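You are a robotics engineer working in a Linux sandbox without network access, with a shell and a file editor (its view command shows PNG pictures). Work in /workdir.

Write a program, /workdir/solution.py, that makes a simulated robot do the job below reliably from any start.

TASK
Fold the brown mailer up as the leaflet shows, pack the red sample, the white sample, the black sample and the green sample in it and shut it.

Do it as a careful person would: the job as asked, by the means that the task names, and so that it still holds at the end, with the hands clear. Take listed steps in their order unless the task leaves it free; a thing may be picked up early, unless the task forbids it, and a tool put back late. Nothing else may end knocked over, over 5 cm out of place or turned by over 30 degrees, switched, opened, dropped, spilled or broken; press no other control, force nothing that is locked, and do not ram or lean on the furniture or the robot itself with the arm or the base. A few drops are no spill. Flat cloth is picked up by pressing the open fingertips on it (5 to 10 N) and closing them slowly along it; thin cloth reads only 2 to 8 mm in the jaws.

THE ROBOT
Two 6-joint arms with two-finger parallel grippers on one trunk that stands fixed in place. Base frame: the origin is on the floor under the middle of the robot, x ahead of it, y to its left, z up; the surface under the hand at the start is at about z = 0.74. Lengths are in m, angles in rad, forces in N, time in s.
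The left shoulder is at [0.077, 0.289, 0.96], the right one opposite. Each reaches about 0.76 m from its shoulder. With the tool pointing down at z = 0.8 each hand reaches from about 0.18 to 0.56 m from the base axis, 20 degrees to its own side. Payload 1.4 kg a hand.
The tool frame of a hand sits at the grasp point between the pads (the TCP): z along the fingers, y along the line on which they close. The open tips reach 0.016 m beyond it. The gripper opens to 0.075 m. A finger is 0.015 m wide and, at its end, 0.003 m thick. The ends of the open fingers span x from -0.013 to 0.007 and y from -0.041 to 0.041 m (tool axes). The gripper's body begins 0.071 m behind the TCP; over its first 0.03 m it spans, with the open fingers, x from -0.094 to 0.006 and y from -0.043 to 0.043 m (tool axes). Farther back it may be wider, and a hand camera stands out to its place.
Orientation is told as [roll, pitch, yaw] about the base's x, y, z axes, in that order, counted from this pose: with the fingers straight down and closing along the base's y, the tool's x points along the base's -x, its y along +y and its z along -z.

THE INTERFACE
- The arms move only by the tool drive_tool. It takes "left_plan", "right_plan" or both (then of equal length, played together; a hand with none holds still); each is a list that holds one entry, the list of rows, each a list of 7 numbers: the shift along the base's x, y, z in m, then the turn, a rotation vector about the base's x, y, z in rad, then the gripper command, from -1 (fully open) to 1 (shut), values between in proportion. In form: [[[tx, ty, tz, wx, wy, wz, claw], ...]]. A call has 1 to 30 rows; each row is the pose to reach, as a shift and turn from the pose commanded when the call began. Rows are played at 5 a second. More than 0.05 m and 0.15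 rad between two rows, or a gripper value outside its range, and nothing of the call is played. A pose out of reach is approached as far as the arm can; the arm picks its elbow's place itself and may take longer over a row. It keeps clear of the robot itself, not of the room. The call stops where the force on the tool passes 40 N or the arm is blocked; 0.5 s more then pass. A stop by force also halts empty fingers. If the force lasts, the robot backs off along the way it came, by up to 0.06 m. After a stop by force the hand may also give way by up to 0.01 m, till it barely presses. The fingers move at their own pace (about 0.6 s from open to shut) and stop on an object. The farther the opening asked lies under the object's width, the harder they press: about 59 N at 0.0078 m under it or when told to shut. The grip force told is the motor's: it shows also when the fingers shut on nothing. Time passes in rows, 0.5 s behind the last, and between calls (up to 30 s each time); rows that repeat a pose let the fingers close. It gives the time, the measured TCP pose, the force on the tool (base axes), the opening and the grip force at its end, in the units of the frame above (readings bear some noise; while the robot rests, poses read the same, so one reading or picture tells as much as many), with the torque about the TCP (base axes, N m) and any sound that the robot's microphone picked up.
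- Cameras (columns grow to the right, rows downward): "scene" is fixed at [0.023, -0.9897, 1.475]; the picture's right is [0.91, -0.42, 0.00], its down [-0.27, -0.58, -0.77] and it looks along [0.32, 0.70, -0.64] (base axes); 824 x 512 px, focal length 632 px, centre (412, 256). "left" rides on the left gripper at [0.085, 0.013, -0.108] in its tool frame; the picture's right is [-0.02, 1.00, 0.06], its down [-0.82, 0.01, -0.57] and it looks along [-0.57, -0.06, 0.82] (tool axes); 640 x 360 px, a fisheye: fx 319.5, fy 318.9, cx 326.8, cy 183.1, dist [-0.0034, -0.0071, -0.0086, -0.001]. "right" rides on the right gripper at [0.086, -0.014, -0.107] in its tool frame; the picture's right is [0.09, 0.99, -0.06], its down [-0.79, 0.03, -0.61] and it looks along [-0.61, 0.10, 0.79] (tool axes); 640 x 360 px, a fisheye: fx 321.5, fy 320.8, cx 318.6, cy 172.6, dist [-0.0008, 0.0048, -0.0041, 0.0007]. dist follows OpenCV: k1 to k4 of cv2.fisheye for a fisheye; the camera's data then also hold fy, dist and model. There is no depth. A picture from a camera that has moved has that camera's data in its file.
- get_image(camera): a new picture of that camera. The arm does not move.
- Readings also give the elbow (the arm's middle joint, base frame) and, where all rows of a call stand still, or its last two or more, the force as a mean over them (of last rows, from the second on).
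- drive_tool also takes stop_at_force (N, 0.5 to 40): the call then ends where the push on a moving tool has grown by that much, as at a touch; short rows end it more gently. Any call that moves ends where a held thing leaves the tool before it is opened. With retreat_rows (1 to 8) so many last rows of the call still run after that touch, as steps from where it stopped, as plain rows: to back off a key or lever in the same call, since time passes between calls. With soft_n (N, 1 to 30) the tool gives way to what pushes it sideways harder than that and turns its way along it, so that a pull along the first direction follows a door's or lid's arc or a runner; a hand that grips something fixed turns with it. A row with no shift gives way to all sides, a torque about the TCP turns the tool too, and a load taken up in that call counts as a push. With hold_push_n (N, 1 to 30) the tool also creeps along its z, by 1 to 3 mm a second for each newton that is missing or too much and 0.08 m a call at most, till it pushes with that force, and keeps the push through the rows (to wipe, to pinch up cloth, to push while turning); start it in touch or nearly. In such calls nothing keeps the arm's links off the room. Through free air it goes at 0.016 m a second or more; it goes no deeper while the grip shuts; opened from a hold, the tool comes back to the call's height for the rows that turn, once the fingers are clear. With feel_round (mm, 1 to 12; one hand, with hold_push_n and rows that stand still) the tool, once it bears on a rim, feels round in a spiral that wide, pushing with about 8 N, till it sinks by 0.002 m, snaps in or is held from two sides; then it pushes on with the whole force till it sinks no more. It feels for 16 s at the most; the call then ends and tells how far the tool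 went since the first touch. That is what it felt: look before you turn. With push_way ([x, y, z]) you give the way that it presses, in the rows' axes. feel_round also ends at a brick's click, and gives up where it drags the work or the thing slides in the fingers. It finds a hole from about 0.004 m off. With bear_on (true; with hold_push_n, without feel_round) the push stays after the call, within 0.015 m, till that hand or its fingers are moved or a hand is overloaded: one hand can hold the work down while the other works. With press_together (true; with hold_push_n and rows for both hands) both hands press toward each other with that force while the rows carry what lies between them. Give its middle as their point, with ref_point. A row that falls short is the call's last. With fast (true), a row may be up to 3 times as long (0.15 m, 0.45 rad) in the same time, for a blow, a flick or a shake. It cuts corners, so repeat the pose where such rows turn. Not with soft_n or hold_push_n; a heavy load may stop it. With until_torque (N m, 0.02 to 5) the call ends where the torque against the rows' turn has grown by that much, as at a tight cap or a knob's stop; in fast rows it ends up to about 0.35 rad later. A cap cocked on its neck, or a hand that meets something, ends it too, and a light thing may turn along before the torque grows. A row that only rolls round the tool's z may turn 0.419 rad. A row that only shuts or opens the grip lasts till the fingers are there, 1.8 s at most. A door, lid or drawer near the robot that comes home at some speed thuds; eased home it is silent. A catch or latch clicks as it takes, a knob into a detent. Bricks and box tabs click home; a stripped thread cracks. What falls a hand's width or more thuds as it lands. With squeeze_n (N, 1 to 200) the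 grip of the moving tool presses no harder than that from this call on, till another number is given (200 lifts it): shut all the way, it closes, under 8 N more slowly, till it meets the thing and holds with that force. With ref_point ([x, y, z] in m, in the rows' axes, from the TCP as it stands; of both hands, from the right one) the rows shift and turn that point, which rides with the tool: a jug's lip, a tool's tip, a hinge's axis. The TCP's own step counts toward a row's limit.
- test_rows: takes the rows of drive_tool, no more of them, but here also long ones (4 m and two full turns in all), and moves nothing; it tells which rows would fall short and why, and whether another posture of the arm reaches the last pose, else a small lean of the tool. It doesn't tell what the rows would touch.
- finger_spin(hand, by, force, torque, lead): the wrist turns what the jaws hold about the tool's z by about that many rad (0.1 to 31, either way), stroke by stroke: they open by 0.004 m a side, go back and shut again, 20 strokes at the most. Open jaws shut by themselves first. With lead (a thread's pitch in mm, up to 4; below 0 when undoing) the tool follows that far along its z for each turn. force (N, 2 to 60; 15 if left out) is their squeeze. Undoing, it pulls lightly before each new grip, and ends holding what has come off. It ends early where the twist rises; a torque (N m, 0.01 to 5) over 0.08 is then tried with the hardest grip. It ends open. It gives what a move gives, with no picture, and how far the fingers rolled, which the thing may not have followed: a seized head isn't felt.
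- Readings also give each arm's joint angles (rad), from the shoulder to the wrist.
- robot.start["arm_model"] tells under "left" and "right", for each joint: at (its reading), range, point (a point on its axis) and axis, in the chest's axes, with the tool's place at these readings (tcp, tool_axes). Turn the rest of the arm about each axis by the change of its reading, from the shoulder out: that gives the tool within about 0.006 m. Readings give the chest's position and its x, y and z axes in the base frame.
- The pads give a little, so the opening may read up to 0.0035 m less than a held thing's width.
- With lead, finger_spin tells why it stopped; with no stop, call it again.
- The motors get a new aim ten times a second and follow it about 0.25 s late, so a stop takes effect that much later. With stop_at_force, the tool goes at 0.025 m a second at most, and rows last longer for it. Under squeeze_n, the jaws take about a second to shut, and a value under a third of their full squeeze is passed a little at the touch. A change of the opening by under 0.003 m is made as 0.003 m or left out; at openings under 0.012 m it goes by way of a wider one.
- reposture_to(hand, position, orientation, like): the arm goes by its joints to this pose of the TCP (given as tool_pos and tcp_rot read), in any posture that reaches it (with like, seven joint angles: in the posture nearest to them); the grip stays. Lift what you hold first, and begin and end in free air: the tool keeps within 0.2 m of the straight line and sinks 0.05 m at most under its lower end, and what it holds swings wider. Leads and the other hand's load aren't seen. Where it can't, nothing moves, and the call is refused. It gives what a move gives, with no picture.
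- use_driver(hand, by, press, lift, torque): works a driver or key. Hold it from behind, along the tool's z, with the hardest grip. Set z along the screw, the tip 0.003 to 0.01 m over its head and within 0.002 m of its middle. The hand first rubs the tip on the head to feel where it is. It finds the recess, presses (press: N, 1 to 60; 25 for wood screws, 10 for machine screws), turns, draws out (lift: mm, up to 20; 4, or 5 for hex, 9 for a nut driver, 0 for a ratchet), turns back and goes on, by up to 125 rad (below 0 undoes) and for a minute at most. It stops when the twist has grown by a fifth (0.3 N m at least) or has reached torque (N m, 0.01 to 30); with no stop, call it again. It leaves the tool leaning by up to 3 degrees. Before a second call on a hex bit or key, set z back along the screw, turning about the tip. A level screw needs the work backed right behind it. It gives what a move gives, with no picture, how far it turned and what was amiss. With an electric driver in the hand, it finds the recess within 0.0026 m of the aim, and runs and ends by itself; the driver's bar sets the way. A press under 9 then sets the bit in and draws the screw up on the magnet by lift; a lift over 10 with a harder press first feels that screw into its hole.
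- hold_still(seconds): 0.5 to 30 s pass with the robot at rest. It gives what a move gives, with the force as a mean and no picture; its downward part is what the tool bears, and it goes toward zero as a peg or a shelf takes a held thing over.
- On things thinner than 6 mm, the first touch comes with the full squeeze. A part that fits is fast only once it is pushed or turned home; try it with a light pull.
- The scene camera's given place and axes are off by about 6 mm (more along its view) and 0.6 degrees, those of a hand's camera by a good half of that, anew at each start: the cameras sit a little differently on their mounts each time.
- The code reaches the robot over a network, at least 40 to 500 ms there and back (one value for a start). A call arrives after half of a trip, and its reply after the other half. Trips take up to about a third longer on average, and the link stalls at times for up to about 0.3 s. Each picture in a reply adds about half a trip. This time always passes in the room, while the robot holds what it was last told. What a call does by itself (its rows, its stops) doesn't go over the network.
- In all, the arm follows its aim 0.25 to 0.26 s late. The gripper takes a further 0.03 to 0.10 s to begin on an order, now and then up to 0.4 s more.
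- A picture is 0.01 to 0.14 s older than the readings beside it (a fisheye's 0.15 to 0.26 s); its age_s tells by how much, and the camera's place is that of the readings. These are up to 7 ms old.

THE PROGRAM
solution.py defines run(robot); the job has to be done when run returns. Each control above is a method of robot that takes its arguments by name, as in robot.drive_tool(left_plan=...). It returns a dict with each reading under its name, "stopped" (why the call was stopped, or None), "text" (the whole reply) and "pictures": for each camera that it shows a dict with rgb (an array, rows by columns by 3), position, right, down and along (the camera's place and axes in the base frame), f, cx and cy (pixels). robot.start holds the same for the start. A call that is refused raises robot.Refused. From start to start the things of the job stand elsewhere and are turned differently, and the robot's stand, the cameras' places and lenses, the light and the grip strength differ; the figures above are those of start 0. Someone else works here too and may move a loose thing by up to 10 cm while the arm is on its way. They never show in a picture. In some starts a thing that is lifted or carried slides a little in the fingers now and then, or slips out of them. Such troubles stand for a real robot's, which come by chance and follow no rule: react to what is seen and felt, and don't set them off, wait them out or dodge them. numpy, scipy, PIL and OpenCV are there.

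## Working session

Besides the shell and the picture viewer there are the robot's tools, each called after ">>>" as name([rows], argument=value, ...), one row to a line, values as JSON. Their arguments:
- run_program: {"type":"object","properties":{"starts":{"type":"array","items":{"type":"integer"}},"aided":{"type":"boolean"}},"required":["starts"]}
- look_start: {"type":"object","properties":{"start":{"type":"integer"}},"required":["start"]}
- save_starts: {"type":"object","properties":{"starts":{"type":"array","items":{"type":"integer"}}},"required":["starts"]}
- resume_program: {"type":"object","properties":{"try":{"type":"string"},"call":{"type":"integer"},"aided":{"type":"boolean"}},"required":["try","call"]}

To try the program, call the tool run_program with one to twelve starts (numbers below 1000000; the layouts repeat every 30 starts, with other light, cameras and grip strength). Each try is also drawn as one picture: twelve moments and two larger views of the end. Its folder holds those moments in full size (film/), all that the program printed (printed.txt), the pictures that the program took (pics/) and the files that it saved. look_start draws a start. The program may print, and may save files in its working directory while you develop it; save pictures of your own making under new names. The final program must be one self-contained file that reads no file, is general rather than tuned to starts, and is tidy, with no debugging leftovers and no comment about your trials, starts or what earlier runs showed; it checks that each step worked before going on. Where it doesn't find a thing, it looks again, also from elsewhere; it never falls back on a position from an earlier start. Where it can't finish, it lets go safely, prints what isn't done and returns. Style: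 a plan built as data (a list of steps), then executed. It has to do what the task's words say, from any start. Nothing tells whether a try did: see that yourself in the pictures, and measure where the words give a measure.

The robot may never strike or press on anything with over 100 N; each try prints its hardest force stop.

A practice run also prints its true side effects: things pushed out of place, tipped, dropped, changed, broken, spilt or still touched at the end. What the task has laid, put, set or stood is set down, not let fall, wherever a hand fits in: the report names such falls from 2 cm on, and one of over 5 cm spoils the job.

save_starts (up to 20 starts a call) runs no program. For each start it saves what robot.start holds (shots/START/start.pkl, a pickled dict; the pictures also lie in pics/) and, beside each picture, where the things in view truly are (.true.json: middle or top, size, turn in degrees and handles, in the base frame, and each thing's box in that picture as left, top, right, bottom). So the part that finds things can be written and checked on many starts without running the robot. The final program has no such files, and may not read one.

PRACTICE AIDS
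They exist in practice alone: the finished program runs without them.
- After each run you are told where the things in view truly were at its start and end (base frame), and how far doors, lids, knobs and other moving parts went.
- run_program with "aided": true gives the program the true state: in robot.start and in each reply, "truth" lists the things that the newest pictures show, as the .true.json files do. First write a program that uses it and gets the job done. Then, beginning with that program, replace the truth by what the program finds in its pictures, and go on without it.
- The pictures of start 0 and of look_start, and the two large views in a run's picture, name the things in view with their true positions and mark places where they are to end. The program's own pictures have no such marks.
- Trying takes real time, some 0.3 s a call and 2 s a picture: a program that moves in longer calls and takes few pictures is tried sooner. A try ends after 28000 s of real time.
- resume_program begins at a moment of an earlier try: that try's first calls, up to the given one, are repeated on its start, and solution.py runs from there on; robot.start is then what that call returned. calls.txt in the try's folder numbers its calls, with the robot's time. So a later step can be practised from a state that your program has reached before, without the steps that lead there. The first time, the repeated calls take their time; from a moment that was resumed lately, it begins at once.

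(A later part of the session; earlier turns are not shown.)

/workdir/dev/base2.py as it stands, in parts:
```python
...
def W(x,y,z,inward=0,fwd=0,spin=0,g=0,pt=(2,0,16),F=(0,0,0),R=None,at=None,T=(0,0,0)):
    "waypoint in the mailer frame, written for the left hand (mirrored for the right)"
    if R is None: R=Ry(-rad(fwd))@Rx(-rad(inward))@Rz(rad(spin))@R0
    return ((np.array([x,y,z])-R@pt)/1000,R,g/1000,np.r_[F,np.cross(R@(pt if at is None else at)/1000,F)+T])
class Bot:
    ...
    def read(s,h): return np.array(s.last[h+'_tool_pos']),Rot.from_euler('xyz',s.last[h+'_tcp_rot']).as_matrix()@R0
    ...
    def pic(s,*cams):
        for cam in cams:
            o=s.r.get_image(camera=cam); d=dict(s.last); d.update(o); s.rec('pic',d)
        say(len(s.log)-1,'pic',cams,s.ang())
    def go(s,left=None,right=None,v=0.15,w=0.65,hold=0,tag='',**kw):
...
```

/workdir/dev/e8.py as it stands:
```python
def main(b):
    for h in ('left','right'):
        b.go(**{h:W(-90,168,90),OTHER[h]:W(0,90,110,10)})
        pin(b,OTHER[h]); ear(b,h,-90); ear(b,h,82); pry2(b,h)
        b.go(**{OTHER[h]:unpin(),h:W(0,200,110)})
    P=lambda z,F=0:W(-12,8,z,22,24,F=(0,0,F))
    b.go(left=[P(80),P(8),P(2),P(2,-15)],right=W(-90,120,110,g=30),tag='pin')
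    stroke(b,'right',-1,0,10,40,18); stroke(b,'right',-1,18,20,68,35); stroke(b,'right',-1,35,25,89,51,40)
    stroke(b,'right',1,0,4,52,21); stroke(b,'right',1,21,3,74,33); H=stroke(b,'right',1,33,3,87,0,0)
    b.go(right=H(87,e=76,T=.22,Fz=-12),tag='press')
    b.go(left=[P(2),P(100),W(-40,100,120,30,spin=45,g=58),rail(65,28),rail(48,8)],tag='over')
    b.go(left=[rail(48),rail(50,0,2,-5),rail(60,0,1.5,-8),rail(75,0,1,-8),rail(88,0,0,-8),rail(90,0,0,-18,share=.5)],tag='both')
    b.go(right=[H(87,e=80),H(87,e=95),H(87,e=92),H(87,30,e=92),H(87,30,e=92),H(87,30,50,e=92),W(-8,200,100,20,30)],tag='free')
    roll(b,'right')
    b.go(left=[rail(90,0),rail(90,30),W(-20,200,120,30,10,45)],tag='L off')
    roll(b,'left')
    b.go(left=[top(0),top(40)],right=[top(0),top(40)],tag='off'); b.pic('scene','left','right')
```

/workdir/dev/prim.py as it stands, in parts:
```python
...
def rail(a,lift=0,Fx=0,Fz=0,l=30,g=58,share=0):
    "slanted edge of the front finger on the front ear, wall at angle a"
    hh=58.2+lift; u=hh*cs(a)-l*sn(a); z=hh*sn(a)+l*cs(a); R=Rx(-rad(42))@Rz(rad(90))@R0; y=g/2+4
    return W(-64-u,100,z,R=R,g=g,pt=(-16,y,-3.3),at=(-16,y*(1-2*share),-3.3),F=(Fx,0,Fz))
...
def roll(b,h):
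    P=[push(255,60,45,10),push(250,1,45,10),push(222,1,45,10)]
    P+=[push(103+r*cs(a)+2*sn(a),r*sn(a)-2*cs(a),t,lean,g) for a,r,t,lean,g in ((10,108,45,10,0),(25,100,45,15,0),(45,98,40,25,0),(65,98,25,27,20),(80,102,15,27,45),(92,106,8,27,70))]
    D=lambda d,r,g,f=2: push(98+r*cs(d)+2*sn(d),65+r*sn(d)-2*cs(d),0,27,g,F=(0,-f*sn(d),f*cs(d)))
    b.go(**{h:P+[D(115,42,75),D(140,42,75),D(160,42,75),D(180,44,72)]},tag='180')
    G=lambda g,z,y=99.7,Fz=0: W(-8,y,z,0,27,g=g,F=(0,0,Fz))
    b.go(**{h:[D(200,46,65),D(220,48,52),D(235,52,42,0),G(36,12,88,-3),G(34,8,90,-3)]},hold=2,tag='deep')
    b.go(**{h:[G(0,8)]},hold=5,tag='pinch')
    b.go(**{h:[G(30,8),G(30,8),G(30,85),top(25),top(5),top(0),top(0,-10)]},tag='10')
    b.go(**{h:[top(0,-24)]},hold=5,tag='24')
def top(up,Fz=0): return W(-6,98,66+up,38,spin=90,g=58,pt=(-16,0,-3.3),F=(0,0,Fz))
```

```bash
cd /workdir && cat dev/model.py dev/dry.py dev/shape.py dev/draw.py dev/res.py dev/mont.py; cat runs/034_start8/out.txt | tail -20; cat runs/034_start38/out.txt | tail -20
```

```text
import numpy as np
from scipy.spatial.transform import Rotation as Rot
def both(h): return h+[(x,-y) for x,y in h[::-1]]
PANELS={'base':(None,None,None,both([(-64,103.2),(64,103.2)])),
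 'F':('base',(-64,0),(-1,0),both([(-126.4,100),(-64,100)])),
 'B':('base',(64,0),(1,0),both([(64,100),(127.2,100)])),
 'LID':('B',(127.2,0),(1,0),both([(127.2,92),(251.5,92)])),
 'TK':('LID',(251.5,0),(1,0),both([(251.5,87.5),(293,87.5),(303,83),(308,72)]))}
for s,n in ((1,'L'),(-1,'R')):
    for k,par,y,o in (('FE','F',100,[(-124.5,100),(-122,133),(-109,159.5),(-68,159.5),(-66,100)]),('BE','B',100,[(66,100),(68,159.5),(109,159.5),(122,133),(124.5,100)]),
        ('O','base',103.2,[(-64.5,103.2),(-64.5,166.2),(64.5,166.2),(64.5,103.2)]),('T',n+'O',166.2,[(-60.5,166.2),(-60.5,173.1),(60.5,173.1),(60.5,166.2)]),
        ('I',n+'T',173.1,[(-60.5,173.1),(-58,233.3),(58,233.3),(60.5,173.1)]),('W','LID',92,[(129,92),(131,103),(138.5,114),(148,124),(163,135),(182,145.7),(226.5,145.7),(244,92)])):
        PANELS[n+k]=(par,(0,s*y),(0,s),[(a,s*b) for a,b in o][::s])
def frames(A):
    T={'base':(np.eye(3),np.zeros(3))}
    for k,(par,p,n,o) in PANELS.items():
        if par:
            R=Rot.from_rotvec(np.array([n[1],-n[0],0])*np.radians(A.get(k,0))).as_matrix(); p=np.array([*p,0.])/1000; Rp,tp=T[par]; T[k]=(Rp@R,tp+Rp@(p-R@p))
    return T
def solids(A,c,M):
    return {k:(np.array([[x,y,z] for x,y in PANELS[k][3] for z in (-1.5,1.5)])/1000@R.T+t)@M.T+c for k,(R,t) in frames(A).items()}
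"dry run of solution.py on an ideal robot: reach and clearance; b.snap(**angles) draws the state"
import sys,os,numpy as np,cv2,pickle
sys.path.insert(0,'/workdir/dev'); sys.path.insert(0,'/workdir'); os.chdir('/workdir/tmp')
import solution as S, shape, model, draw
from scipy.spatial import cKDTree,ConvexHull
from functools import lru_cache
@lru_cache(None)
def hc(g):
    A=shape.hand(g); X=[shape.cloud(V/1000,.006) for V in A.values()]; return np.vstack(X),sum([[k]*len(x) for k,x in zip(A,X)],[])
def pts(h,p,R,g):
    X,n=hc(round(float(g)*200)*5); X=[p+X@R.T]; n=list(n); q=S.ik(h,p,R)[0]; _,_,P,Ax=shape.fk(h,q,True)
    for k,a,b,r in (('j5',P[4]-Ax[4]*.03,P[4]-Ax[4]*.092,.031),('j4',P[3]-Ax[3]*.035,P[3]+Ax[3]*.035,.031),('fore',P[2],P[3],.035)):
        Y=np.vstack([shape.cyl(a,a+(b-a)*t,r,14) for t in np.linspace(.1,1,8)]); X.append(Y); n+=[k]*len(Y)
    return np.vstack(X),n
class Fake:
    def __init__(s):
        s.s={'left':[np.array([.32,.2,.95]),S.R0,.075],'right':[np.array([.32,-.2,.95]),S.R0,.075]}; s.t=0; s.start=s.out(); s.ims=[]; s.A={}
    def out(s):
        o=dict(text='',stopped=None,time_s=s.t,pictures={})
        for h,(p,R,g) in s.s.items(): o.update({h+'_tool_pos':p,h+'_tcp_rot':S.Rot.from_matrix(R@S.R0).as_euler('xyz'),h+'_opening':g,h+'_grip_force':0})
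        return o
    def get_image(s,**k): return {}
    def hold_still(s,seconds): s.t+=seconds; return s.out()
    def snap(s,b,A,show):
        s.A.update(A); M=model.solids(s.A,b.c,b.M); parts=[(V,(90,150,200)) for V in M.values()]; hits={}
        for h,col in (('left',(200,130,110)),('right',(120,170,120))):
            w=b.want[h]; parts+=[(V,col) for V in shape.arm(h,*w[:3]).values()]; X,n=pts(h,*w[:3]); n=np.array([x[:2] if x[1].isdigit() else x for x in n])
            for k,V in M.items():
                E=ConvexHull(V).equations; d=(X@E[:,:3].T+E[:,3]).max(1)
                for nn in set(n[d<.008])-{'f0','f1'}: hits[h[0]+'.'+nn+'-'+k]=round(d[n==nn].min()*1000)
        if hits: S.say('   NEAR',len(b.log)-1,*['%s %d'%kv for kv in sorted(hits.items())])
        if show: s.ims.append(np.hstack([draw.render(parts,az,el,b.c) for az,el in ((180,10),(-90,10),(150,50))]))
    def drive_tool(s,**k):
        s0=dict(s.s); P={h:k[h+'_plan'][0] for h in s.s if h+'_plan' in k}; worst=(9,); low=(9,); near=(9,)
        for i in range(len(list(P.values())[0])):
            for h in P: r=P[h][i]; s.s[h]=[s0[h][0]+r[:3],S.rv(r[3:6])@s0[h][1],(1-r[6])*.0375]
            s.t+=.2; C={h:pts(h,*S.tfk(h,S.ik(h,p,R)[0]),g) for h,(p,R,g) in s.s.items()}
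            (A,na),(B,nb)=C.values(); d,j=cKDTree(B).query(A,distance_upper_bound=.03); a=d.argmin()
            if d[a]<worst[0]: worst=(round(d[a],3),i,na[a],nb[j[a]])
            for h,(X,n) in C.items():
                z=np.where([x[:2] in('f0','f1','f2') for x in n],9,X[:,2]); a=z.argmin(); low=min(low,(round(z[a]-min(.7465,X[:,2].min()),3),i,h,n[a]))
                x=np.where(X[:,2]<.852,X[:,0],9); a=x.argmin(); near=min(near,(round(x[a],3),i,h,n[a]))
        s.t+=.7
        if worst[0]<.025: S.say('   ARMS',*worst)
        if low[0]<.012: S.say('   TABLE',*low)
        if near[0]<.178: S.say('   BODY',*near)
        return s.out()
S.KP=S.KP*1e4; f=Fake(); S.run(f); L=open('out.txt').read().split('\n'); last=''
for i,l in enumerate(L):
    bad=lambda l:l.startswith(('   ','LIMIT'))
    if (bad(l) and not (l[:7]==last[:7]==L[i+1][:7]=='LIMIT '+l[6:7])) or (bad(last) and not bad(l) and 'NEAR' not in last) or i==len(L)-2: print(l)
    last=l
if f.ims: cv2.imwrite('a.png',np.vstack(f.ims))
import numpy as np
from scipy.spatial import ConvexHull
from kin import *
def box(lo,hi): return np.array([[x,y,z] for x in (lo[0],hi[0]) for y in (lo[1],hi[1]) for z in (lo[2],hi[2])],float)
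def cyl(a,b,r,n=10):
    a,b=np.array(a,float),np.array(b,float); d=(b-a)/np.linalg.norm(b-a); u=np.cross(d,[.3,.5,.81]); u/=np.linalg.norm(u); v=np.cross(d,u)
    ring=np.array([r*(np.cos(t)*u+np.sin(t)*v) for t in np.arange(n)*2*np.pi/n]); return np.r_[a+ring,b+ring]
PROF=[(7,16),(-2,16),(-13,0),(-33,-22),(-55,-39),(-75,-47),(-93,-50),(-94,-72)]
def hand(g):
    parts={}
    for s in (1,-1):
        for i in range(len(PROF)-2):
            V=[]
            for x,z in PROF[i+1:i+3]:
                t=3+(16-z)*0.2
                V+=[[xx,s*(g/2+tt),z] for xx in (x,7) for tt in (0,t)]
            parts['f%d%+d'%(i,s)]=np.array(V,float)
    parts['rail']=box((-94,-48,-85),(6,48,-71)); parts['cyl']=cyl((-44,0,-85),(-44,0,-196),29)
    parts['stalk']=box((-20,-10,-130),(80,10,-116)); parts['cam']=box((73,-26,-135),(100,26,-100))
    return parts
def arm(h,p,R,g):
    q,m=ik(h,p,R); _,_,P,Ax=fk(h,q,True); parts={k:p+V/1000@R.T for k,V in hand(g*1000).items()}
    parts['j5']=cyl(P[4]-Ax[4]*.03,P[4]-Ax[4]*.092,.031)
    parts['j4']=cyl(P[3]-Ax[3]*.035,P[3]+Ax[3]*.035,.031)
    parts['fore']=cyl(P[2],P[3],.035); parts['upper']=cyl(P[1],P[2],.035)
    return parts
def cloud(V,step=.006):
    H=ConvexHull(V); out=[]
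    for s in H.simplices:
        a,b,c=V[s]; n=int(max(np.linalg.norm(b-a),np.linalg.norm(c-a),np.linalg.norm(c-b))/step)+1
        i,j=np.meshgrid(np.arange(n+1),np.arange(n+1)); k=i+j<=n
        out.append(a+np.outer(i[k]/n,b-a)+np.outer(j[k]/n,c-a))
    X=np.vstack(out); _,k=np.unique(np.round(X/step*1.5).astype(int),axis=0,return_index=True); return X[k]
import numpy as np,cv2
from scipy.spatial import ConvexHull
def render(parts,az,el,c,W=440,H=380,scale=800):
    a,e=np.radians([az,el]); f=-np.array([np.cos(e)*np.cos(a),np.cos(e)*np.sin(a),np.sin(e)]); r=np.cross(f,[0,0,1.]); r/=np.linalg.norm(r); d=np.cross(f,r); B=np.array([r,d,f])
    im=np.full((H,W,3),245,np.uint8); Z=np.full((H,W),9e9)
    for V,col in parts:
        U=(V-c)@B.T*scale+[W/2,H*.68,0]; h=ConvexHull(U)
        for s,eq in zip(h.simplices,h.equations):
            if eq[2]>-1e-3: continue
            x0,y0=np.clip(U[s,:2].min(0).astype(int),0,[W-1,H-1]); x1,y1=np.clip(U[s,:2].max(0).astype(int)+2,1,[W,H])
            if x1<=x0 or y1<=y0: continue
            m=np.zeros((y1-y0,x1-x0),np.uint8); cv2.fillConvexPoly(m,np.round((U[s,:2]-[x0,y0])*16).astype(np.int32),1,shift=4)
            Y,X=np.mgrid[y0:y1,x0:x1]; z=np.clip(-(eq[0]*X+eq[1]*Y+eq[3])/eq[2],U[s,2].min(),U[s,2].max()); k=(m>0)&(z<Z[y0:y1,x0:x1]); Z[y0:y1,x0:x1][k]=z[k]
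            im[y0:y1,x0:x1][k]=np.array(col)*(.55+.45*max(0,eq[:3]@[.35,-.6,-.72]))
    return im
import sys,os,pickle,glob,numpy as np
a=os.environ.get('RES')
if not a: print('RESUME=None'); sys.exit()
run,call=a.split(':'); run=glob.glob('/workdir/runs/%s*/'%run)[0]
t=float(open(run+'calls.txt').read().split('\n')[int(call)-1].split()[1])
L=[d for d in pickle.load(open(run+'log.pkl','rb')) if d['time_s']<=t+.06]; d=L[-1]
f=lambda D:{h:[np.asarray(x).tolist() for x in v] for h,v in D.items()}
print('RESUME=',repr((f(d['cmd']),f(d['want']))))
import sys,glob,pickle,cv2,numpy as np
# usage: mont.py [run prefix|-] [cols] [idx...]
a=sys.argv[1:]; run=sorted(glob.glob('/workdir/runs/%s*/'%('' if not a or a[0]=='-' else a[0])))[-1]
cols=int(a[1]) if len(a)>1 else 2; idx=[int(x) for x in a[2:]]
L=pickle.load(open(run+'log.pkl','rb')); ims=[]
for i,d in enumerate(L):
    if (idx and i not in idx) or (not idx and i==0): continue
    for h,c in d['pictures'].items():
        im=c['rgb'][...,::-1]
        if h=='scene':
            dd=np.array([0.38,0,0.82])-c['position']; z=dd@c['along']; u=int(np.clip(c['cx']+c['f']*(dd@c['right'])/z-213,0,824-427)); v=int(np.clip(c['cy']+c['f']*(dd@c['down'])/z-100,0,512-240))
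            im=cv2.resize(im[v:v+240,u:u+427],(640,360),interpolation=cv2.INTER_CUBIC)
        im=np.ascontiguousarray(((im/255.)**.75*255).astype(np.uint8)); cv2.putText(im,'%d %s'%(i,h),(5,20),0,.6,(0,255,255),2); ims.append(im)
while len(ims)%cols: ims.append(ims[0]*0)
M=np.vstack([np.hstack(ims[i:i+cols]) for i in range(0,len(ims),cols)])
if M.shape[1]>1500: M=cv2.resize(M,None,fx=1500/M.shape[1],fy=1500/M.shape[1],interpolation=cv2.INTER_AREA)
cv2.imwrite('/workdir/tmp/a.png',M)
34 t135 up r(-3 1 -2|2) B74 RBE76
35 t138 rel r(-2 1 -2|30) B32 RBE88
37 t144 up r(-0 -0 -2|2) B86 RBE76
38 t145 press r(-3 1 -6|2) 
39 t150 over l(-1 -1 1|58) 
40 t152 both l(-6 1 2|58) LBE92
41 t157 free r(0 0 -1|0) B87 F92 LFE91
42 t162 180 r(1 7 1|72) LBE93 LFE92 RBE90 RFE90 RI26 RO90 RT67
43 t164 deep r(2 -1 -1|34) F91 RI58 RT98
44 t166 pinch r(2 1 -2|8) RI111 RT69
45 t172 10 r(0 2 -1|56) RI60 RW-1 RO88 RT89
46 t174 24 r(-3 4 -5|56) RI56 RO89 RT98
47 t178 L off l(0 -0 -0|0) LID-2
48 t183 180 l(2 6 1|73) LBE90 LFE90 LI17 LO90 LT76
49 t185 deep l(1 -2 -0|34) LI59 LO89 LT98
50 t187 pinch l(2 1 1|8) LI109 LO90 LT71
51 t193 10 l(1 2 1|56) LI62 LO89 LT96
52 t195 24 l(-3 3 -2|56) LT98
53 t197 off l(-0 0 3|56) r(1 -0 2|56) LBE85 LFE85 LI54 LO50 LT46 RBE85 RFE85 RI52 RO51 RT47
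56 pic ('scene', 'left', 'right') F53
35 t141 rel r(-1 1 -2|30) B33 RBE88
37 t147 up r(-2 0 -3|2) B86 RBE76
38 t148 press r(-3 1 -6|2) 
39 t154 over l(0 -1 -1|58) 
40 t156 both l(-6 1 2|58) LBE92 LFE93
41 t160 free r(-1 2 -1|0) B87 F92
42 t166 180 r(2 5 2|73) LBE93 LFE95 RBE90 RFE90 RI23 RO90 RT67 @[0.392, -0.006, 0.748] -92.0 0
43 t168 deep r(2 -3 0|34) F91 LBE92 RI58 RT99
44 t170 pinch r(3 -1 1|8) LBE93 LFE96 RI106 RT74 @[0.392, -0.005, 0.748] -92.0 0
   NOTE ['heard: click, click']
45 t176 10 r(-0 1 1|56) RI97 RW-1 RT82
46 t178 24 r(-3 4 -5|56) RI86 RT94
47 t181 L off l(2 1 1|0) F90 LI4 LID-1
48 t187 180 l(1 8 0|73) LBE90 LFE90 LI18 LO90 LT77
49 t189 deep l(4 0 1|34) LI58 LT99
50 t191 pinch l(4 2 2|8) LI110 LT70
51 t197 10 l(1 1 1|56) LBE89 LI62 LO89 LT92
52 t199 24 l(-3 2 -3|56) LBE90 LI60 LT98
53 t202 off l(1 -0 3|56) r(1 1 2|56) LFE89 LW-1 LT56 RT93 @[0.392, -0.006, 0.748] -92.0 0
56 pic ('scene', 'left', 'right') 
```

```bash
cd /workdir && tail -25 runs/030_start8/out.txt; for i in 031 032 033; do echo; echo $i; cat runs/${i}_start8/out.txt; done; ls runs/034_start38 runs/034_start38/*/
```

```text
1 t170 deeper r(-7 0 -7|34) F91 LBE90 LFE95 RBE90 RFE90 RI64 RO89 RT97 @[0.393, -0.006, 0.748] -92.0 0
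2 t172 pinch r(-6 1 -7|8) LBE91 LFE96 RI110 RO90 RT70 @[0.393, -0.005, 0.748] -92.0 0
53.5
3 pic ('right',) 
4 t174 deeper r(-5 4 -4|22) RI109 RT69
5 t176 pinch r(-4 1 -3|8) RI110 RT70
53.2
6 pic ('right',) 
7 t178 open r(-0 0 -1|40) RI109 RT69
8 pic ('right',) 

031
3 pic ('right', 'left') F91 LBE91 LFE96 RFE90 RI109 RT69 @[0.393, -0.005, 0.748] -92.0 0
4 t183 8 r(-1 2 0|0) RBE90 RO90 RT70
5 t184 25 r(-6 4 -5|0) 
6 t186 off r(-1 -0 1|75) 
8 pic ('right', 'left') 

032
1 t183 pinch3 r(-1 2 -3|9) RI109.7 RO90.0 RT70.4
2 t187 pinch6 r(-0 2 -3|9) F91.1 LBE90.8 RI109.8 RT70.3
3 t191 pinch12 r(-1 2 -2|9) 
4 t192 open r(-1 2 -3|30) RI109.3 RO89.9 RT69.4
5 t194 push3 r(-2 2 -2|30) RI109.4 RT69.3
6 t195 push6 r(-3 4 -3|30) LBE90.7 LFE96.0 RI109.6 RT69.2
7 t196 push10 r(-3 8 -3|31) LBE90.3 LFE95.6 RI109.4 RO90.0 RT70.7
8 t198 open r(-1 -0 -2|30) LFE95.7 RI105.6 RO89.8 RT73.5

033
1 t203 wait r(-1 -0 -2|30) RI104.6 RT74.6
2 t207 pinch r(-0 2 -0|9) LBE90.4 RO90.0 RT75.6
3 t209 down r(-2 2 -2|9) LBE90.3 RI101.3 RO89.7 RT79.0
4 t212 open r(0 1 1|30) RI99.9 RO89.6 RT79.3
   NOTE ['heard: click, click']
5 t215 8 r(-4 1 -2|0) RI98.8 RO89.7 RT80.4
6 t217 22 r(-7 3 -8|0) LBE90.2 RI85.5 RO89.6 RT94.9
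7 t218 off r(-0 -7 -2|0) LBE90.4 LFE96.5 LO5.2 RI84.9 RT94.4 @[0.394, -0.006, 0.757] -91.0 5
8 t221 L off l(-2 -2 1|58) LBE88.5 LFE88.7 LO0.7 @[0.395, -0.006, 0.748] -91.0 0
   NOTE ['right hand out of reach, approached as far as the arm can: row 4 (row 4: the arm would meet the other arm; short by 0.006 m and 0.07 rad)']
   STOPPED 
F90.5
10 pic ('scene',) 
runs/034_start38:
calls.txt
film
film.png
log.pkl
out.txt
pics
printed.txt
solution.py

runs/034_start38/film/:
00_0s.png
01_17s.png
02_36s.png
03_50s.png
04_69s.png
05_80s.png
06_101s.png
07_119s.png
08_147s.png
09_165s.png
10_197s.png
11_202s.png

runs/034_start38/pics/:
000_left.json
000_left.png
000_right.json
000_right.png
000_scene.json
000_scene.png
079_scene.json
079_scene.png
080_left.json
080_left.png
081_right.json
081_right.png
```

```bash
cd /workdir && cat > dev/e5.py <<'EOF'
def main(b):
    b.nd=1; h='right'
    G=lambda g,z,y=99.7,Fz=0: W(-8,y,z,0,27,g=g,F=(0,0,Fz))
    b.go(right=G(0,8),hold=5,tag='full')
    b.go(right=G(0,8),hold=5,tag='sq8',squeeze_n=8)
    b.go(right=G(0,8,Fz=-10),hold=3,tag='10')
    b.go(right=G(0,8,Fz=-18),hold=3,tag='18')
    b.go(right=G(0,4,Fz=-24),hold=3,tag='24')
    b.go(right=G(0,4,Fz=-2),hold=3,tag='2')
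    b.go(right=G(30,4),hold=3,tag='open',squeeze_n=200)
    b.go(**{h:[G(30,85),top(25),top(5),top(0),top(0,-10)]},tag='10')
    b.go(**{h:[top(0,-24)]},hold=5,tag='24')
EOF
RES=034_start8:44 dev/mk dev/prim.py dev/e5.py
```

```text
9 t20 24 r(-0 1 -2|58) 
```

>>> resume_program(try="034_start8", call=44, aided=true)

```text
start 8: the program ran to its end; ended at 185 s after 9 calls; force stops 0; side effects: sample box left front ear is still touched; sample box left back ear is still touched; sample box right roll is still touched; picture: runs/035_start8/film.png
truly, at the start (base frame, m): brown mailer middle [0.391, -0.007, 0.748], turned -92.0 degrees; red sample middle [0.28, 0.346, 0.756], turned 0.0 degrees; brown mailer inside top [0.395, -0.007, 0.75], turned -92.0 degrees; white sample middle [0.41, -0.377, 0.756], turned -148.0 degrees; black sample middle [0.283, -0.264, 0.756], turned 177.0 degrees; green sample middle [0.507, 0.285, 0.756], turned -67.0 degrees; brown mailer left front ear middle [0.302, 0.125, 0.748], turned to -0.0 degrees (shut 90.0, open 0.0); brown mailer right front ear middle [0.293, -0.132, 0.748], turned to -0.0 degrees (shut 90.0, open 0.0); brown mailer right outer wall middle [0.387, -0.142, 0.748], turned to 0.0 degrees (shut 90.0, open 0.0); brown mailer right wall top middle [0.386, -0.176, 0.748], turned to 0.0 degrees (shut 90.0, open 0.0); brown mailer left outer wall middle [0.396, 0.128, 0.748], turned to 0.0 degrees (shut 90.0, open 0.0); brown mailer left wall top middle [0.397, 0.163, 0.748], turned to 0.0 degrees (shut 90.0, open 0.0); brown mailer right inner wall middle [0.385, -0.211, 0.748], turned to 0.0 degrees (shut 90.0, open 0.0); brown mailer left inner wall middle [0.398, 0.197, 0.748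], turned to 0.0 degrees (shut 90.0, open 0.0); brown mailer front wall middle [0.296, -0.003, 0.748], turned to 0.0 degrees (shut 90.0, open 0.0); brown mailer right back ear middle [0.481, -0.138, 0.748], turned to 0.0 degrees (shut 90.0, open 0.0)
truly, at the end (base frame, m): brown mailer middle [0.392, -0.007, 0.748], turned -92.0 degrees; red sample middle [0.28, 0.346, 0.756], turned 0.0 degrees; brown mailer inside top [0.396, -0.007, 0.75], turned -92.0 degrees; white sample middle [0.41, -0.377, 0.756], turned -148.0 degrees; black sample middle [0.283, -0.264, 0.756], turned 177.0 degrees; green sample middle [0.507, 0.285, 0.756], turned -67.0 degrees; brown mailer right wall top middle [0.388, -0.107, 0.811], turned to 94.9 degrees (shut 90.0, open 0.0); brown mailer right inner wall middle [0.388, -0.104, 0.78], turned to 85.4 degrees (shut 90.0, open 0.0); brown mailer right outer wall middle [0.387, -0.11, 0.78], turned to 89.6 degrees (shut 90.0, open 0.0); brown mailer left front ear middle [0.361, 0.093, 0.778], turned to 92.6 degrees (shut 90.0, open 0.0); brown mailer right front ear middle [0.353, -0.105, 0.778], turned to 89.6 degrees (shut 90.0, open 0.0); brown mailer left back ear middle [0.433, 0.09, 0.78], turned to 92.5 degrees (shut 90.0, open 0.0); brown mailer right back ear middle [0.424, -0.109, 0.78], turned to 89.6 degrees (shut 90.0, open 0.0); brown mailer left outer wall middle [0.398, 0.128, 0.748], turned to 0.4 degrees (shut 90.0, open 0.0); brown mailer right lid wing middle [0.459, -0.125, 0.875], turned to -1.4 degrees (shut 90.0, open 0.0); brown mailer left lid wing middle [0.468, 0.105, 0.875], turned to 0.0 degrees (shut 90.0, open 0.0)
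truly, parts that move: brown mailer left front ear turns from 90 (shut) to 0 (open) degrees: -0 at the start, -0 to 92.6 on the way, 92.6 at the end; brown mailer right front ear turns from 90 (shut) to 0 (open) degrees: -0 at the start, -0 to 90.1 on the way, 89.6 at the end; brown mailer right outer wall turns from 90 (shut) to 0 (open) degrees: 0 at the start, 0 to 90.4 on the way, 89.6 at the end; brown mailer right wall top turns from 90 (shut) to 0 (open) degrees: 0 at the start, 0 to 98.2 on the way, 94.9 at the end; brown mailer left outer wall turns from 90 (shut) to 0 (open) degrees: 0 at the start, 0 to 0.4 on the way, 0.4 at the end; brown mailer left wall top turns from 90 (shut) to 0 (open) degrees: 0 at the start, 0 to 7.4 on the way, 7.4 at the end; brown mailer right inner wall turns from 90 (shut) to 0 (open) degrees: 0 at the start, 0 to 111 on the way, 85.4 at the end; brown mailer left inner wall turns from 90 (shut) to 0 (open) degrees: 0 at the start, 0 to 3.3 on the way, 3.3 at the end
```

```bash
cd /workdir && dev/o 2>&1 | head -30
```

```text
runs/035_start8/ 07:22
1 t168 full r(1 0 -1|8) F91.1 LBE92.9 LFE92.3 LO0.4 RBE89.6 RFE89.6 RI110.8 RO90.0 RT69.2 @[0.392, -0.007, 0.749] -92.0 0
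2 t170 sq8 r(1 0 -1|9) LFE92.4 RI110.7 RT69.3
3 t171 10 r(-2 1 -3|9) LBE92.6 LFE92.2 RI110.5 RT69.5 @[0.392, -0.007, 0.748] -92.0 0
4 t173 18 r(-3 2 -5|9) LBE92.5 RI106.8 RO89.9 RT73.4
   NOTE ['heard: click, click']
5 t174 24 r(-6 4 -7|9) LFE92.3 RI99.9 RO90.0 RT80.5
6 t176 2 r(-0 0 -2|9) LFE92.4
7 t178 open r(-0 5 -1|30) LBE92.6 LFE92.5 RI98.9 RO89.6 RT80.3
8 t183 10 r(0 2 1|58) LFE92.6 RBE90.0 RFE90.0 RI98.7 RW-1.4 RO90.4 RT80.6
9 t185 24 r(-4 4 -6|58) LBE92.5 RBE89.6 RFE89.6 RI85.4 RO89.6 RT94.9
53 185.3 s drive_tool
Traceback (most recent call last):
  File "/workdir/dev/mont.py", line 15, in <module>
    M=np.vstack([np.hstack(ims[i:i+cols]) for i in range(0,len(ims),cols)])
ValueError: need at least one array to concatenate
```

```bash
cd /workdir && python - <<'EOF'
s=open('dev/prim.py').read()
s=s.replace("""    b.go(**{h:[G(0,8)]},hold=5,tag='pinch')
    b.go(**{h:[G(30,8),G(30,8),G(30,85),top(25),top(5),top(0),top(0,-10)]},tag='10')
    b.go(**{h:[top(0,-24)]},hold=5,tag='24')
""","""    b.go(**{h:[G(0,9)]},hold=5,tag='pinch')
    b.go(**{h:[G(0,9)]*4+[G(0,9,Fz=-18),G(0,4,Fz=-29)]},hold=4,tag='seat',squeeze_n=10)
    b.go(**{h:[G(0,4,Fz=-2),G(30,4,97),G(30,4,97),G(30,85,97),top(25),top(5),top(0),top(0,-24)]},hold=4,tag='24',squeeze_n=200)
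""").replace("def top(up,Fz=0): return W(-6,","def top(up,Fz=0): return W(-10,")
open('dev/prim.py','w').write(s)
s=open('dev/mont.py').read().replace("while len(ims)%cols","if not ims: sys.exit()\nwhile len(ims)%cols"); open('dev/mont.py','w').write(s)
EOF
dev/mk dev/prim.py dev/e8.py
```

```text
   NEAR 20 r.f2-RFE 7
   NEAR 21 r.f2-RFE 7
   NEAR 23 r.f2-RFE 3
   NEAR 24 r.f2-RFE 3
   NEAR 26 r.f2-RFE 3
   NEAR 28 r.f2-RFE 3
   NEAR 30 r.f2-RBE 5
   NEAR 31 r.cam-F 8 r.cam-RFE 5 r.f2-RBE 5
   NEAR 33 r.f2-RBE 5
   NEAR 34 r.f2-RBE 5
   NEAR 36 r.f2-RBE 6
   NEAR 37 r.f2-RBE 6 r.f5-RFE 8 r.rail-RFE 7
58 pic ('scene', 'left', 'right') 
```

>>> run_program(starts=[8], aided=true)

```text
start 8: the program ran to its end; ended at 160 s after 43 calls; force stops 1, the hardest at 40 N; side effects: sample box left front ear is still touched; picture: runs/036_start8/film.png
truly, at the start (base frame, m): brown mailer middle [0.391, -0.007, 0.748], turned -92.0 degrees; red sample middle [0.28, 0.346, 0.756], turned 0.0 degrees; brown mailer inside top [0.395, -0.007, 0.75], turned -92.0 degrees; white sample middle [0.41, -0.377, 0.756], turned -148.0 degrees; black sample middle [0.283, -0.264, 0.756], turned 177.0 degrees; green sample middle [0.507, 0.285, 0.756], turned -67.0 degrees; brown mailer left front ear middle [0.302, 0.125, 0.748], turned to -0.0 degrees (shut 90.0, open 0.0); brown mailer right front ear middle [0.293, -0.132, 0.748], turned to -0.0 degrees (shut 90.0, open 0.0); brown mailer right outer wall middle [0.387, -0.142, 0.748], turned to 0.0 degrees (shut 90.0, open 0.0); brown mailer right wall top middle [0.386, -0.176, 0.748], turned to 0.0 degrees (shut 90.0, open 0.0); brown mailer left outer wall middle [0.396, 0.128, 0.748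], turned to 0.0 degrees (shut 90.0, open 0.0); brown mailer left wall top middle [0.397, 0.163, 0.748], turned to 0.0 degrees (shut 90.0, open 0.0); brown mailer right inner wall middle [0.385, -0.211, 0.748], turned to 0.0 degrees (shut 90.0, open 0.0); brown mailer left inner wall middle [0.398, 0.197, 0.748], turned to 0.0 degrees (shut 90.0, open 0.0); brown mailer front wall middle [0.296, -0.003, 0.748], turned to 0.0 degrees (shut 90.0, open 0.0); brown mailer right back ear middle [0.481, -0.138, 0.748], turned to 0.0 degrees (shut 90.0, open 0.0)
truly, at the end (base frame, m): brown mailer middle [0.393, -0.008, 0.748], turned -93.0 degrees; red sample middle [0.28, 0.346, 0.756], turned 0.0 degrees; brown mailer inside top [0.397, -0.008, 0.75], turned -93.0 degrees; white sample middle [0.41, -0.377, 0.756], turned -148.0 degrees; black sample middle [0.283, -0.264, 0.756], turned 177.0 degrees; green sample middle [0.507, 0.285, 0.756], turned -67.0 degrees; brown mailer right inner wall middle [0.381, -0.211, 0.756], turned to 4.1 degrees (shut 90.0, open 0.0); brown mailer left front ear middle [0.343, 0.094, 0.789], turned to 92.0 degrees (shut 90.0, open 0.0); brown mailer right wall top middle [0.383, -0.177, 0.749], turned to 8.1 degrees (shut 90.0, open 0.0); brown mailer left back ear middle [0.467, 0.088, 0.79], turned to 90.3 degrees (shut 90.0, open 0.0); brown mailer left outer wall middle [0.4, 0.127, 0.748], turned to 0.1 degrees (shut 90.0, open 0.0); brown mailer right outer wall middle [0.385, -0.143, 0.748], turned to -0.0 degrees (shut 90.0, open 0.0); brown mailer front wall middle [0.313, -0.003, 0.775], turned to 59.2 degrees (shut 90.0, open 0.0); brown mailer left wall top middle [0.402, 0.162, 0.749], turned to 7.4 degrees (shut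 90.0, open 0.0); brown mailer back wall middle [0.481, -0.013, 0.768], turned to 39.3 degrees (shut 90.0, open 0.0); brown mailer left inner wall middle [0.404, 0.195, 0.755], turned to 3.1 degrees (shut 90.0, open 0.0)
truly, parts that move: brown mailer left front ear turns from 90 (shut) to 0 (open) degrees: -0 at the start, -0 to 92.3 on the way, 92 at the end; brown mailer right front ear turns from 90 (shut) to 0 (open) degrees: -0 at the start, -0 to 90.2 on the way, 87.5 at the end; brown mailer right outer wall turns from 90 (shut) to 0 (open) degrees: 0 at the start, 0 to 0 on the way, -0 at the end; brown mailer right wall top turns from 90 (shut) to 0 (open) degrees: 0 at the start, 0 to 8.1 on the way, 8.1 at the end; brown mailer left outer wall turns from 90 (shut) to 0 (open) degrees: 0 at the start, 0 to 0.1 on the way, 0.1 at the end; brown mailer left wall top turns from 90 (shut) to 0 (open) degrees: 0 at the start, 0 to 7.4 on the way, 7.4 at the end; brown mailer right inner wall turns from 90 (shut) to 0 (open) degrees: 0 at the start, 0 to 4.1 on the way, 4.1 at the end; brown mailer left inner wall turns from 90 (shut) to 0 (open) degrees: 0 at the start, 0 to 3.1 on the way, 3.1 at the end
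```

```bash
cd /workdir && dev/o 2>&1 | tail -20
```

```text
21 t86 up r(-2 1 0|2) F40 RFE72
22 t88 rel r(-4 0 -2|30) F19 RFE87
24 t96 up r(-1 1 1|2) F68 RFE72
25 t99 rel r(-2 0 -1|30) F35 RFE87
28 t114 up r(-1 1 2|2) F89 RFE72
29 t117 rel r(-2 1 -2|30) F51 RFE88
31 t125 up r(-2 -0 -4|2) B52 RBE76
32 t128 rel r(-1 0 -2|30) B21 RBE87
34 t136 up r(-3 0 -3|2) B73 RBE76
35 t139 rel r(-2 1 -2|30) B32 RBE88
37 t144 up r(0 1 -4|2) B86 RBE76
38 t145 press r(-4 2 -8|2) 
39 t151 over l(-2 -0 1|58) 
40 t153 both l(-6 1 2|58) LBE91 LFE91
41 t157 free r(0 0 -1|0) B87 F92 LBE92 LFE92 @[0.391, -0.007, 0.748] -93.0 0
   NOTE ['stopped in row 9 (right hand): the force on the tool passed its limit at 40 N (the readings are from after the stop); the commanded pose is now the measured one']
   STOPPED 180
B39 F59 LBE90 @[0.393, -0.008, 0.748] -93.0 0
43 pic ('scene',) 
43 159.7 s get_image
```

View /workdir/tmp/a.png

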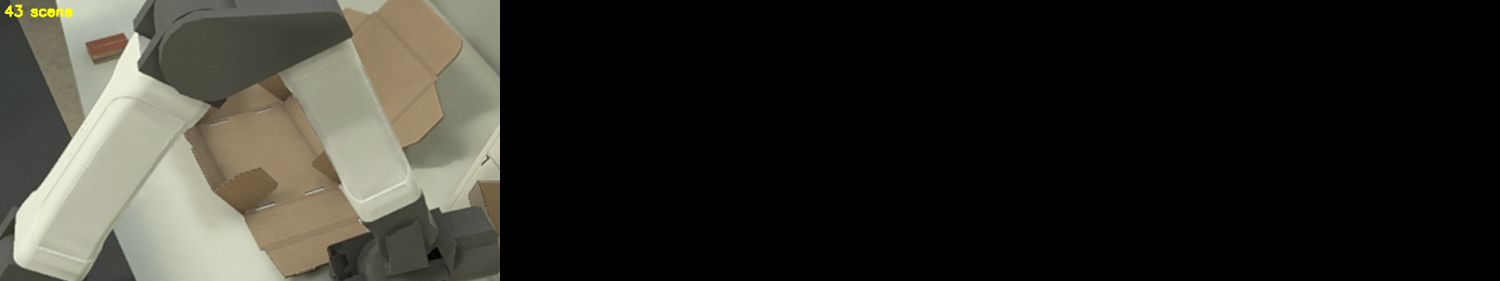

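```bash
cd /workdir && python - <<'EOF'
import pickle,numpy as np
L=pickle.load(open('runs/036_start8/log.pkl','rb'))
for d in L[39:43]:
    print(d['tag'],d['time_s'],*[ (d[h+'_tool_pos'],np.round(d['cmd'][h][0],3).tolist(),d[h+'_ft_force']) for h in ('left','right')])
print(L[42]['text'][:600])
for r in ('034_start8','035_start8'):
  L=pickle.load(open('runs/%s/log.pkl'%r,'rb'))
  for d in L:
    for h in ('left','right'):
        F=d['want'][h][3][:3]
        if d['tag'] in ('go pin','go 24','go 18','go both','go press') and np.linalg.norm(F)>10: print(d['tag'],h,np.round(F),d[h+'_ft_force'],round(np.linalg.norm(d[h+'_ft_force'])))
EOF
```

```text
go over 150.7 ([0.3445, 0.0807, 0.8235], [0.344, 0.08, 0.821], [0.3, 0.1, 0.8]) ([0.4071, -0.1151, 0.7925], [0.354, -0.147, 0.741], [2.6, 1.0, 7.6])
go both 152.7 ([0.3924, 0.0799, 0.8134], [0.365, 0.114, 0.746], [-3.1, 1.2, 19.7]) ([0.4069, -0.1152, 0.7924], [0.354, -0.147, 0.741], [1.6, 1.1, 7.7])
go free 157.3 ([0.3924, 0.0799, 0.8135], [0.365, 0.114, 0.746], [-3.1, 2.8, 19.1]) ([0.3693, -0.2106, 0.8646], [0.37, -0.211, 0.865], [-1.4, 0.3, -1.0])
go 180 159.6 ([0.3928, 0.0719, 0.8276], [0.365, 0.114, 0.746], [0.6, 0.2, 4.1]) ([0.3747, -0.2597, 0.7627], [0.367, -0.098, 0.824], [-0.3, 0.4, 0.3])
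time_s: 159.6
left_tool_pos: [0.3928, 0.0719, 0.8276]
left_tcp_rot: [0.099, 0.805, 1.598]
left_ft_force: [0.6, 0.2, 4.1]
left_moment: [0.08, 0.14, -0.08]
left_opening: 0.0581
left_grip_force: 0.1
left_joint angles: [0.222, 0.637, 0.0, 2.014, 0.374, 0.768, 1.827]
left_elbow: [0.233, 0.261, 1.1721]
right_tool_pos: [0.3747, -0.2597, 0.7627]
right_tcp_rot: [0.81, -0.098, -0.204]
right_ft_force: [-0.3, 0.4, 0.3]
right_moment: [0.02, 0.02, 0.03]
right_opening: 0.0
right_grip_force: 39.9
right_joint angles: [-0.255, 0.689, 0.0, 2.096, 0.312, 0.757, -0.075]
right_elbow: [0.242, -0.3472, 1.1642]
right 
go pin right [  0.   0. -24.] [-1.1, 0.5, 26.3] 26
go pin left [  0.   0. -24.] [-1.1, 0.3, 24.1] 24
go pin left [  0.   0. -15.] [-2.3, 1.8, 18.1] 18
go press left [  0.   0. -15.] [-0.9, 2.2, 16.9] 17
go press right [  0.   0. -12.] [3.6, 0.1, 8.0] 9
go both left [  0.   0. -18.] [-5.1, 0.6, 20.1] 21
go both right [  0.   0. -12.] [2.4, 1.8, 8.2] 9
go 24 left [  0.   0. -18.] [-2.4, -0.1, 19.2] 19
go 24 right [  0.   0. -24.] [-1.2, 1.1, 23.1] 23
go 24 left [  0.   0. -24.] [-0.5, 0.3, 24.1] 24
go 24 right [  0.   0. -24.] [0.5, 1.8, 22.1] 22
go 18 left [  0.   0. -18.] [-3.8, -0.3, 20.4] 21
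go 18 right [  0.   0. -18.] [2.8, 1.8, 9.9] 10
go 24 left [  0.   0. -18.] [-3.1, 0.5, 19.9] 20
go 24 right [  0.   0. -24.] [0.3, 0.1, 20.8] 21
go 24 left [  0.   0. -18.] [-1.8, 0.8, 18.4] 19
go 24 right [  0.   0. -24.] [0.8, 0.1, 23.6] 24
```

```bash
cd /workdir && sed -i 's/P=\[push(255,60,45,10),push(250,1,45,10),push(222,1,45,10)\]/P=[push(255,60,45,10)]+[push(250,z,45,10) for z in (15,9,5,2.5,1)]+[push(236,1,45,10),push(222,1,45,10)]/' dev/prim.py && dev/mk dev/prim.py dev/e8.py | grep -v NEAR
```

```text
58 pic ('scene', 'left', 'right') 
```

>>> run_program(starts=[8], aided=true)

```text
start 8: the program ran to its end; ended at 171 s after 46 calls; force stops 0; side effects: sample box is still touched; sample box right side is still touched; sample box right inner is still touched; sample box left front ear is still touched; sample box left back ear is still touched; picture: runs/037_start8/film.png
truly, at the start (base frame, m): brown mailer middle [0.391, -0.007, 0.748], turned -92.0 degrees; red sample middle [0.28, 0.346, 0.756], turned 0.0 degrees; brown mailer inside top [0.395, -0.007, 0.75], turned -92.0 degrees; white sample middle [0.41, -0.377, 0.756], turned -148.0 degrees; black sample middle [0.283, -0.264, 0.756], turned 177.0 degrees; green sample middle [0.507, 0.285, 0.756], turned -67.0 degrees; brown mailer left front ear middle [0.302, 0.125, 0.748], turned to -0.0 degrees (shut 90.0, open 0.0); brown mailer right front ear middle [0.293, -0.132, 0.748], turned to -0.0 degrees (shut 90.0, open 0.0); brown mailer right outer wall middle [0.387, -0.142, 0.748], turned to 0.0 degrees (shut 90.0, open 0.0); brown mailer right wall top middle [0.386, -0.176, 0.748], turned to 0.0 degrees (shut 90.0, open 0.0); brown mailer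 left outer wall middle [0.396, 0.128, 0.748], turned to 0.0 degrees (shut 90.0, open 0.0); brown mailer left wall top middle [0.397, 0.163, 0.748], turned to 0.0 degrees (shut 90.0, open 0.0); brown mailer right inner wall middle [0.385, -0.211, 0.748], turned to 0.0 degrees (shut 90.0, open 0.0); brown mailer left inner wall middle [0.398, 0.197, 0.748], turned to 0.0 degrees (shut 90.0, open 0.0); brown mailer front wall middle [0.296, -0.003, 0.748], turned to 0.0 degrees (shut 90.0, open 0.0); brown mailer right back ear middle [0.481, -0.138, 0.748], turned to 0.0 degrees (shut 90.0, open 0.0)
truly, at the end (base frame, m): brown mailer middle [0.392, -0.007, 0.748], turned -92.0 degrees; red sample middle [0.28, 0.346, 0.756], turned 0.0 degrees; brown mailer inside top [0.396, -0.007, 0.75], turned -92.0 degrees; white sample middle [0.41, -0.377, 0.756], turned -148.0 degrees; black sample middle [0.283, -0.264, 0.756], turned 177.0 degrees; green sample middle [0.507, 0.285, 0.756], turned -67.0 degrees; brown mailer right outer wall middle [0.388, -0.11, 0.78], turned to 90.0 degrees (shut 90.0, open 0.0); brown mailer right inner wall middle [0.388, -0.103, 0.781], turned to 98.3 degrees (shut 90.0, open 0.0); brown mailer right front ear middle [0.353, -0.105, 0.778], turned to 89.6 degrees (shut 90.0, open 0.0); brown mailer right wall top middle [0.388, -0.106, 0.812], turned to 82.0 degrees (shut 90.0, open 0.0); brown mailer right back ear middle [0.424, -0.108, 0.78], turned to 89.6 degrees (shut 90.0, open 0.0); brown mailer left front ear middle [0.361, 0.093, 0.778], turned to 93.2 degrees (shut 90.0, open 0.0); brown mailer left back ear middle [0.433, 0.091, 0.78], turned to 92.0 degrees (shut 90.0, open 0.0); brown mailer left outer wall middle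 [0.397, 0.128, 0.748], turned to 0.1 degrees (shut 90.0, open 0.0); brown mailer left lid wing middle [0.466, 0.106, 0.875], turned to 0.0 degrees (shut 90.0, open 0.0); brown mailer front wall middle [0.329, -0.004, 0.78], turned to 91.2 degrees (shut 90.0, open 0.0)
truly, parts that move: brown mailer left front ear turns from 90 (shut) to 0 (open) degrees: -0 at the start, -0 to 93.2 on the way, 93.2 at the end; brown mailer right front ear turns from 90 (shut) to 0 (open) degrees: -0 at the start, -0 to 90.1 on the way, 89.6 at the end; brown mailer right outer wall turns from 90 (shut) to 0 (open) degrees: 0 at the start, 0 to 90.3 on the way, 90 at the end; brown mailer right wall top turns from 90 (shut) to 0 (open) degrees: 0 at the start, 0 to 98.9 on the way, 82 at the end; brown mailer left outer wall turns from 90 (shut) to 0 (open) degrees: 0 at the start, 0 to 0.1 on the way, 0.1 at the end; brown mailer left wall top turns from 90 (shut) to 0 (open) degrees: 0 at the start, 0 to 7.4 on the way, 7.4 at the end; brown mailer right inner wall turns from 90 (shut) to 0 (open) degrees: 0 at the start, 0 to 109.2 on the way, 98.3 at the end; brown mailer left inner wall turns from 90 (shut) to 0 (open) degrees: 0 at the start, 0 to 3.3 on the way, 3.3 at the end
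```

```bash
cd /workdir && dev/o 2>&1 | tail -20
```

```text
25 t99 rel r(-2 1 -2|30) F35 RFE87
28 t113 up r(-1 1 1|2) F89 RFE72
29 t117 rel r(-2 0 -2|30) F51 RFE88
31 t125 up r(-1 -0 -3|2) B52 RBE76
32 t128 rel r(-0 1 -2|30) B21 RBE86
34 t136 up r(-3 0 -2|2) B73 RBE76
35 t139 rel r(-2 0 -2|30) B32 RBE88
37 t144 up r(0 1 -3|2) B86 RBE76
38 t145 press r(-3 1 -6|2) B87
39 t151 over l(-1 -1 1|58) 
40 t153 both l(-5 1 2|58) LBE91 LFE91
41 t157 free r(-0 0 -2|0) F92
42 t164 180 r(1 6 -1|72) LBE92 LFE92 RBE90 RFE90 RI27 RO90 RT68
43 t166 deep r(3 -1 -1|33) F91 LFE93 RI58 RT99
44 t168 pinch r(3 0 -0|8) RI109 RT71
   NOTE ["right hand out of reach, approached as far as the arm can: row 10 (row 10: the arm would meet the robot's body; short by 0.009 m and 0.035 rad)", 'heard: click, click']
   STOPPED seat
RI98 RT82
46 pic ('scene',) 
46 170.8 s get_image
```

View /workdir/tmp/a.png

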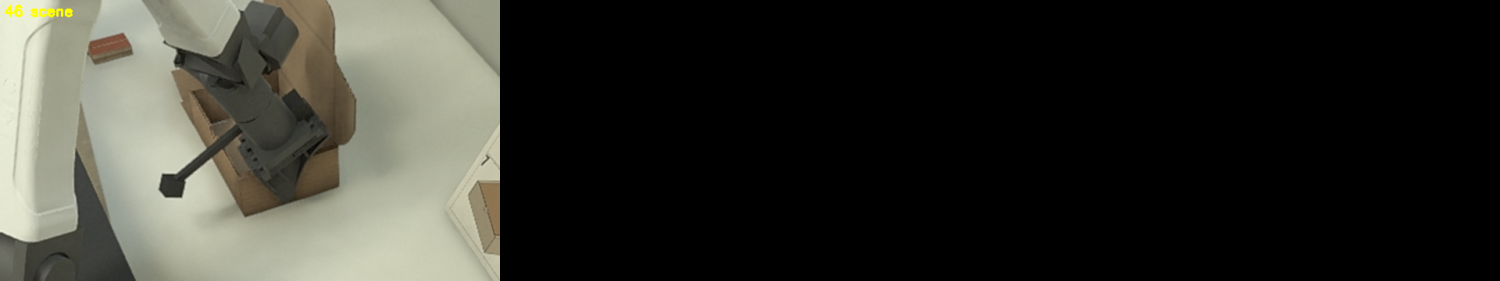

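```bash
cd /workdir && sed -i 's/G(0,4,Fz=-29)/G(0,4,Fz=-25)/' dev/prim.py && cat > dev/e5.py <<'EOF'
def main(b):
    h='right'
    G=lambda g,z,y=99.7,Fz=0: W(-8,y,z,0,27,g=g,F=(0,0,Fz))
    b.go(**{h:[G(0,9)]*4+[G(0,9,Fz=-18),G(0,4,Fz=-25)]},hold=4,tag='seat',squeeze_n=10)
    b.go(**{h:[G(0,4,Fz=-2),G(30,4,97),G(30,4,97),G(30,85,97),top(25),top(5),top(0),top(0,-24)]},hold=4,tag='24',squeeze_n=200)
    b.go(left=[rail(90,0),rail(90,30),W(-20,200,120,30,10,45)],tag='L off')
    roll(b,'left')
    b.go(left=[top(0),top(40),W(-60,170,170,20,20,45,g=58)],right=[top(0),top(40),W(-60,170,170,20,20,45,g=58)],tag='off'); b.pic('scene','left','right')
EOF
RES=037_start8:44 dev/mk dev/prim.py dev/e5.py
```

```text
14 pic ('scene', 'left', 'right') 
```

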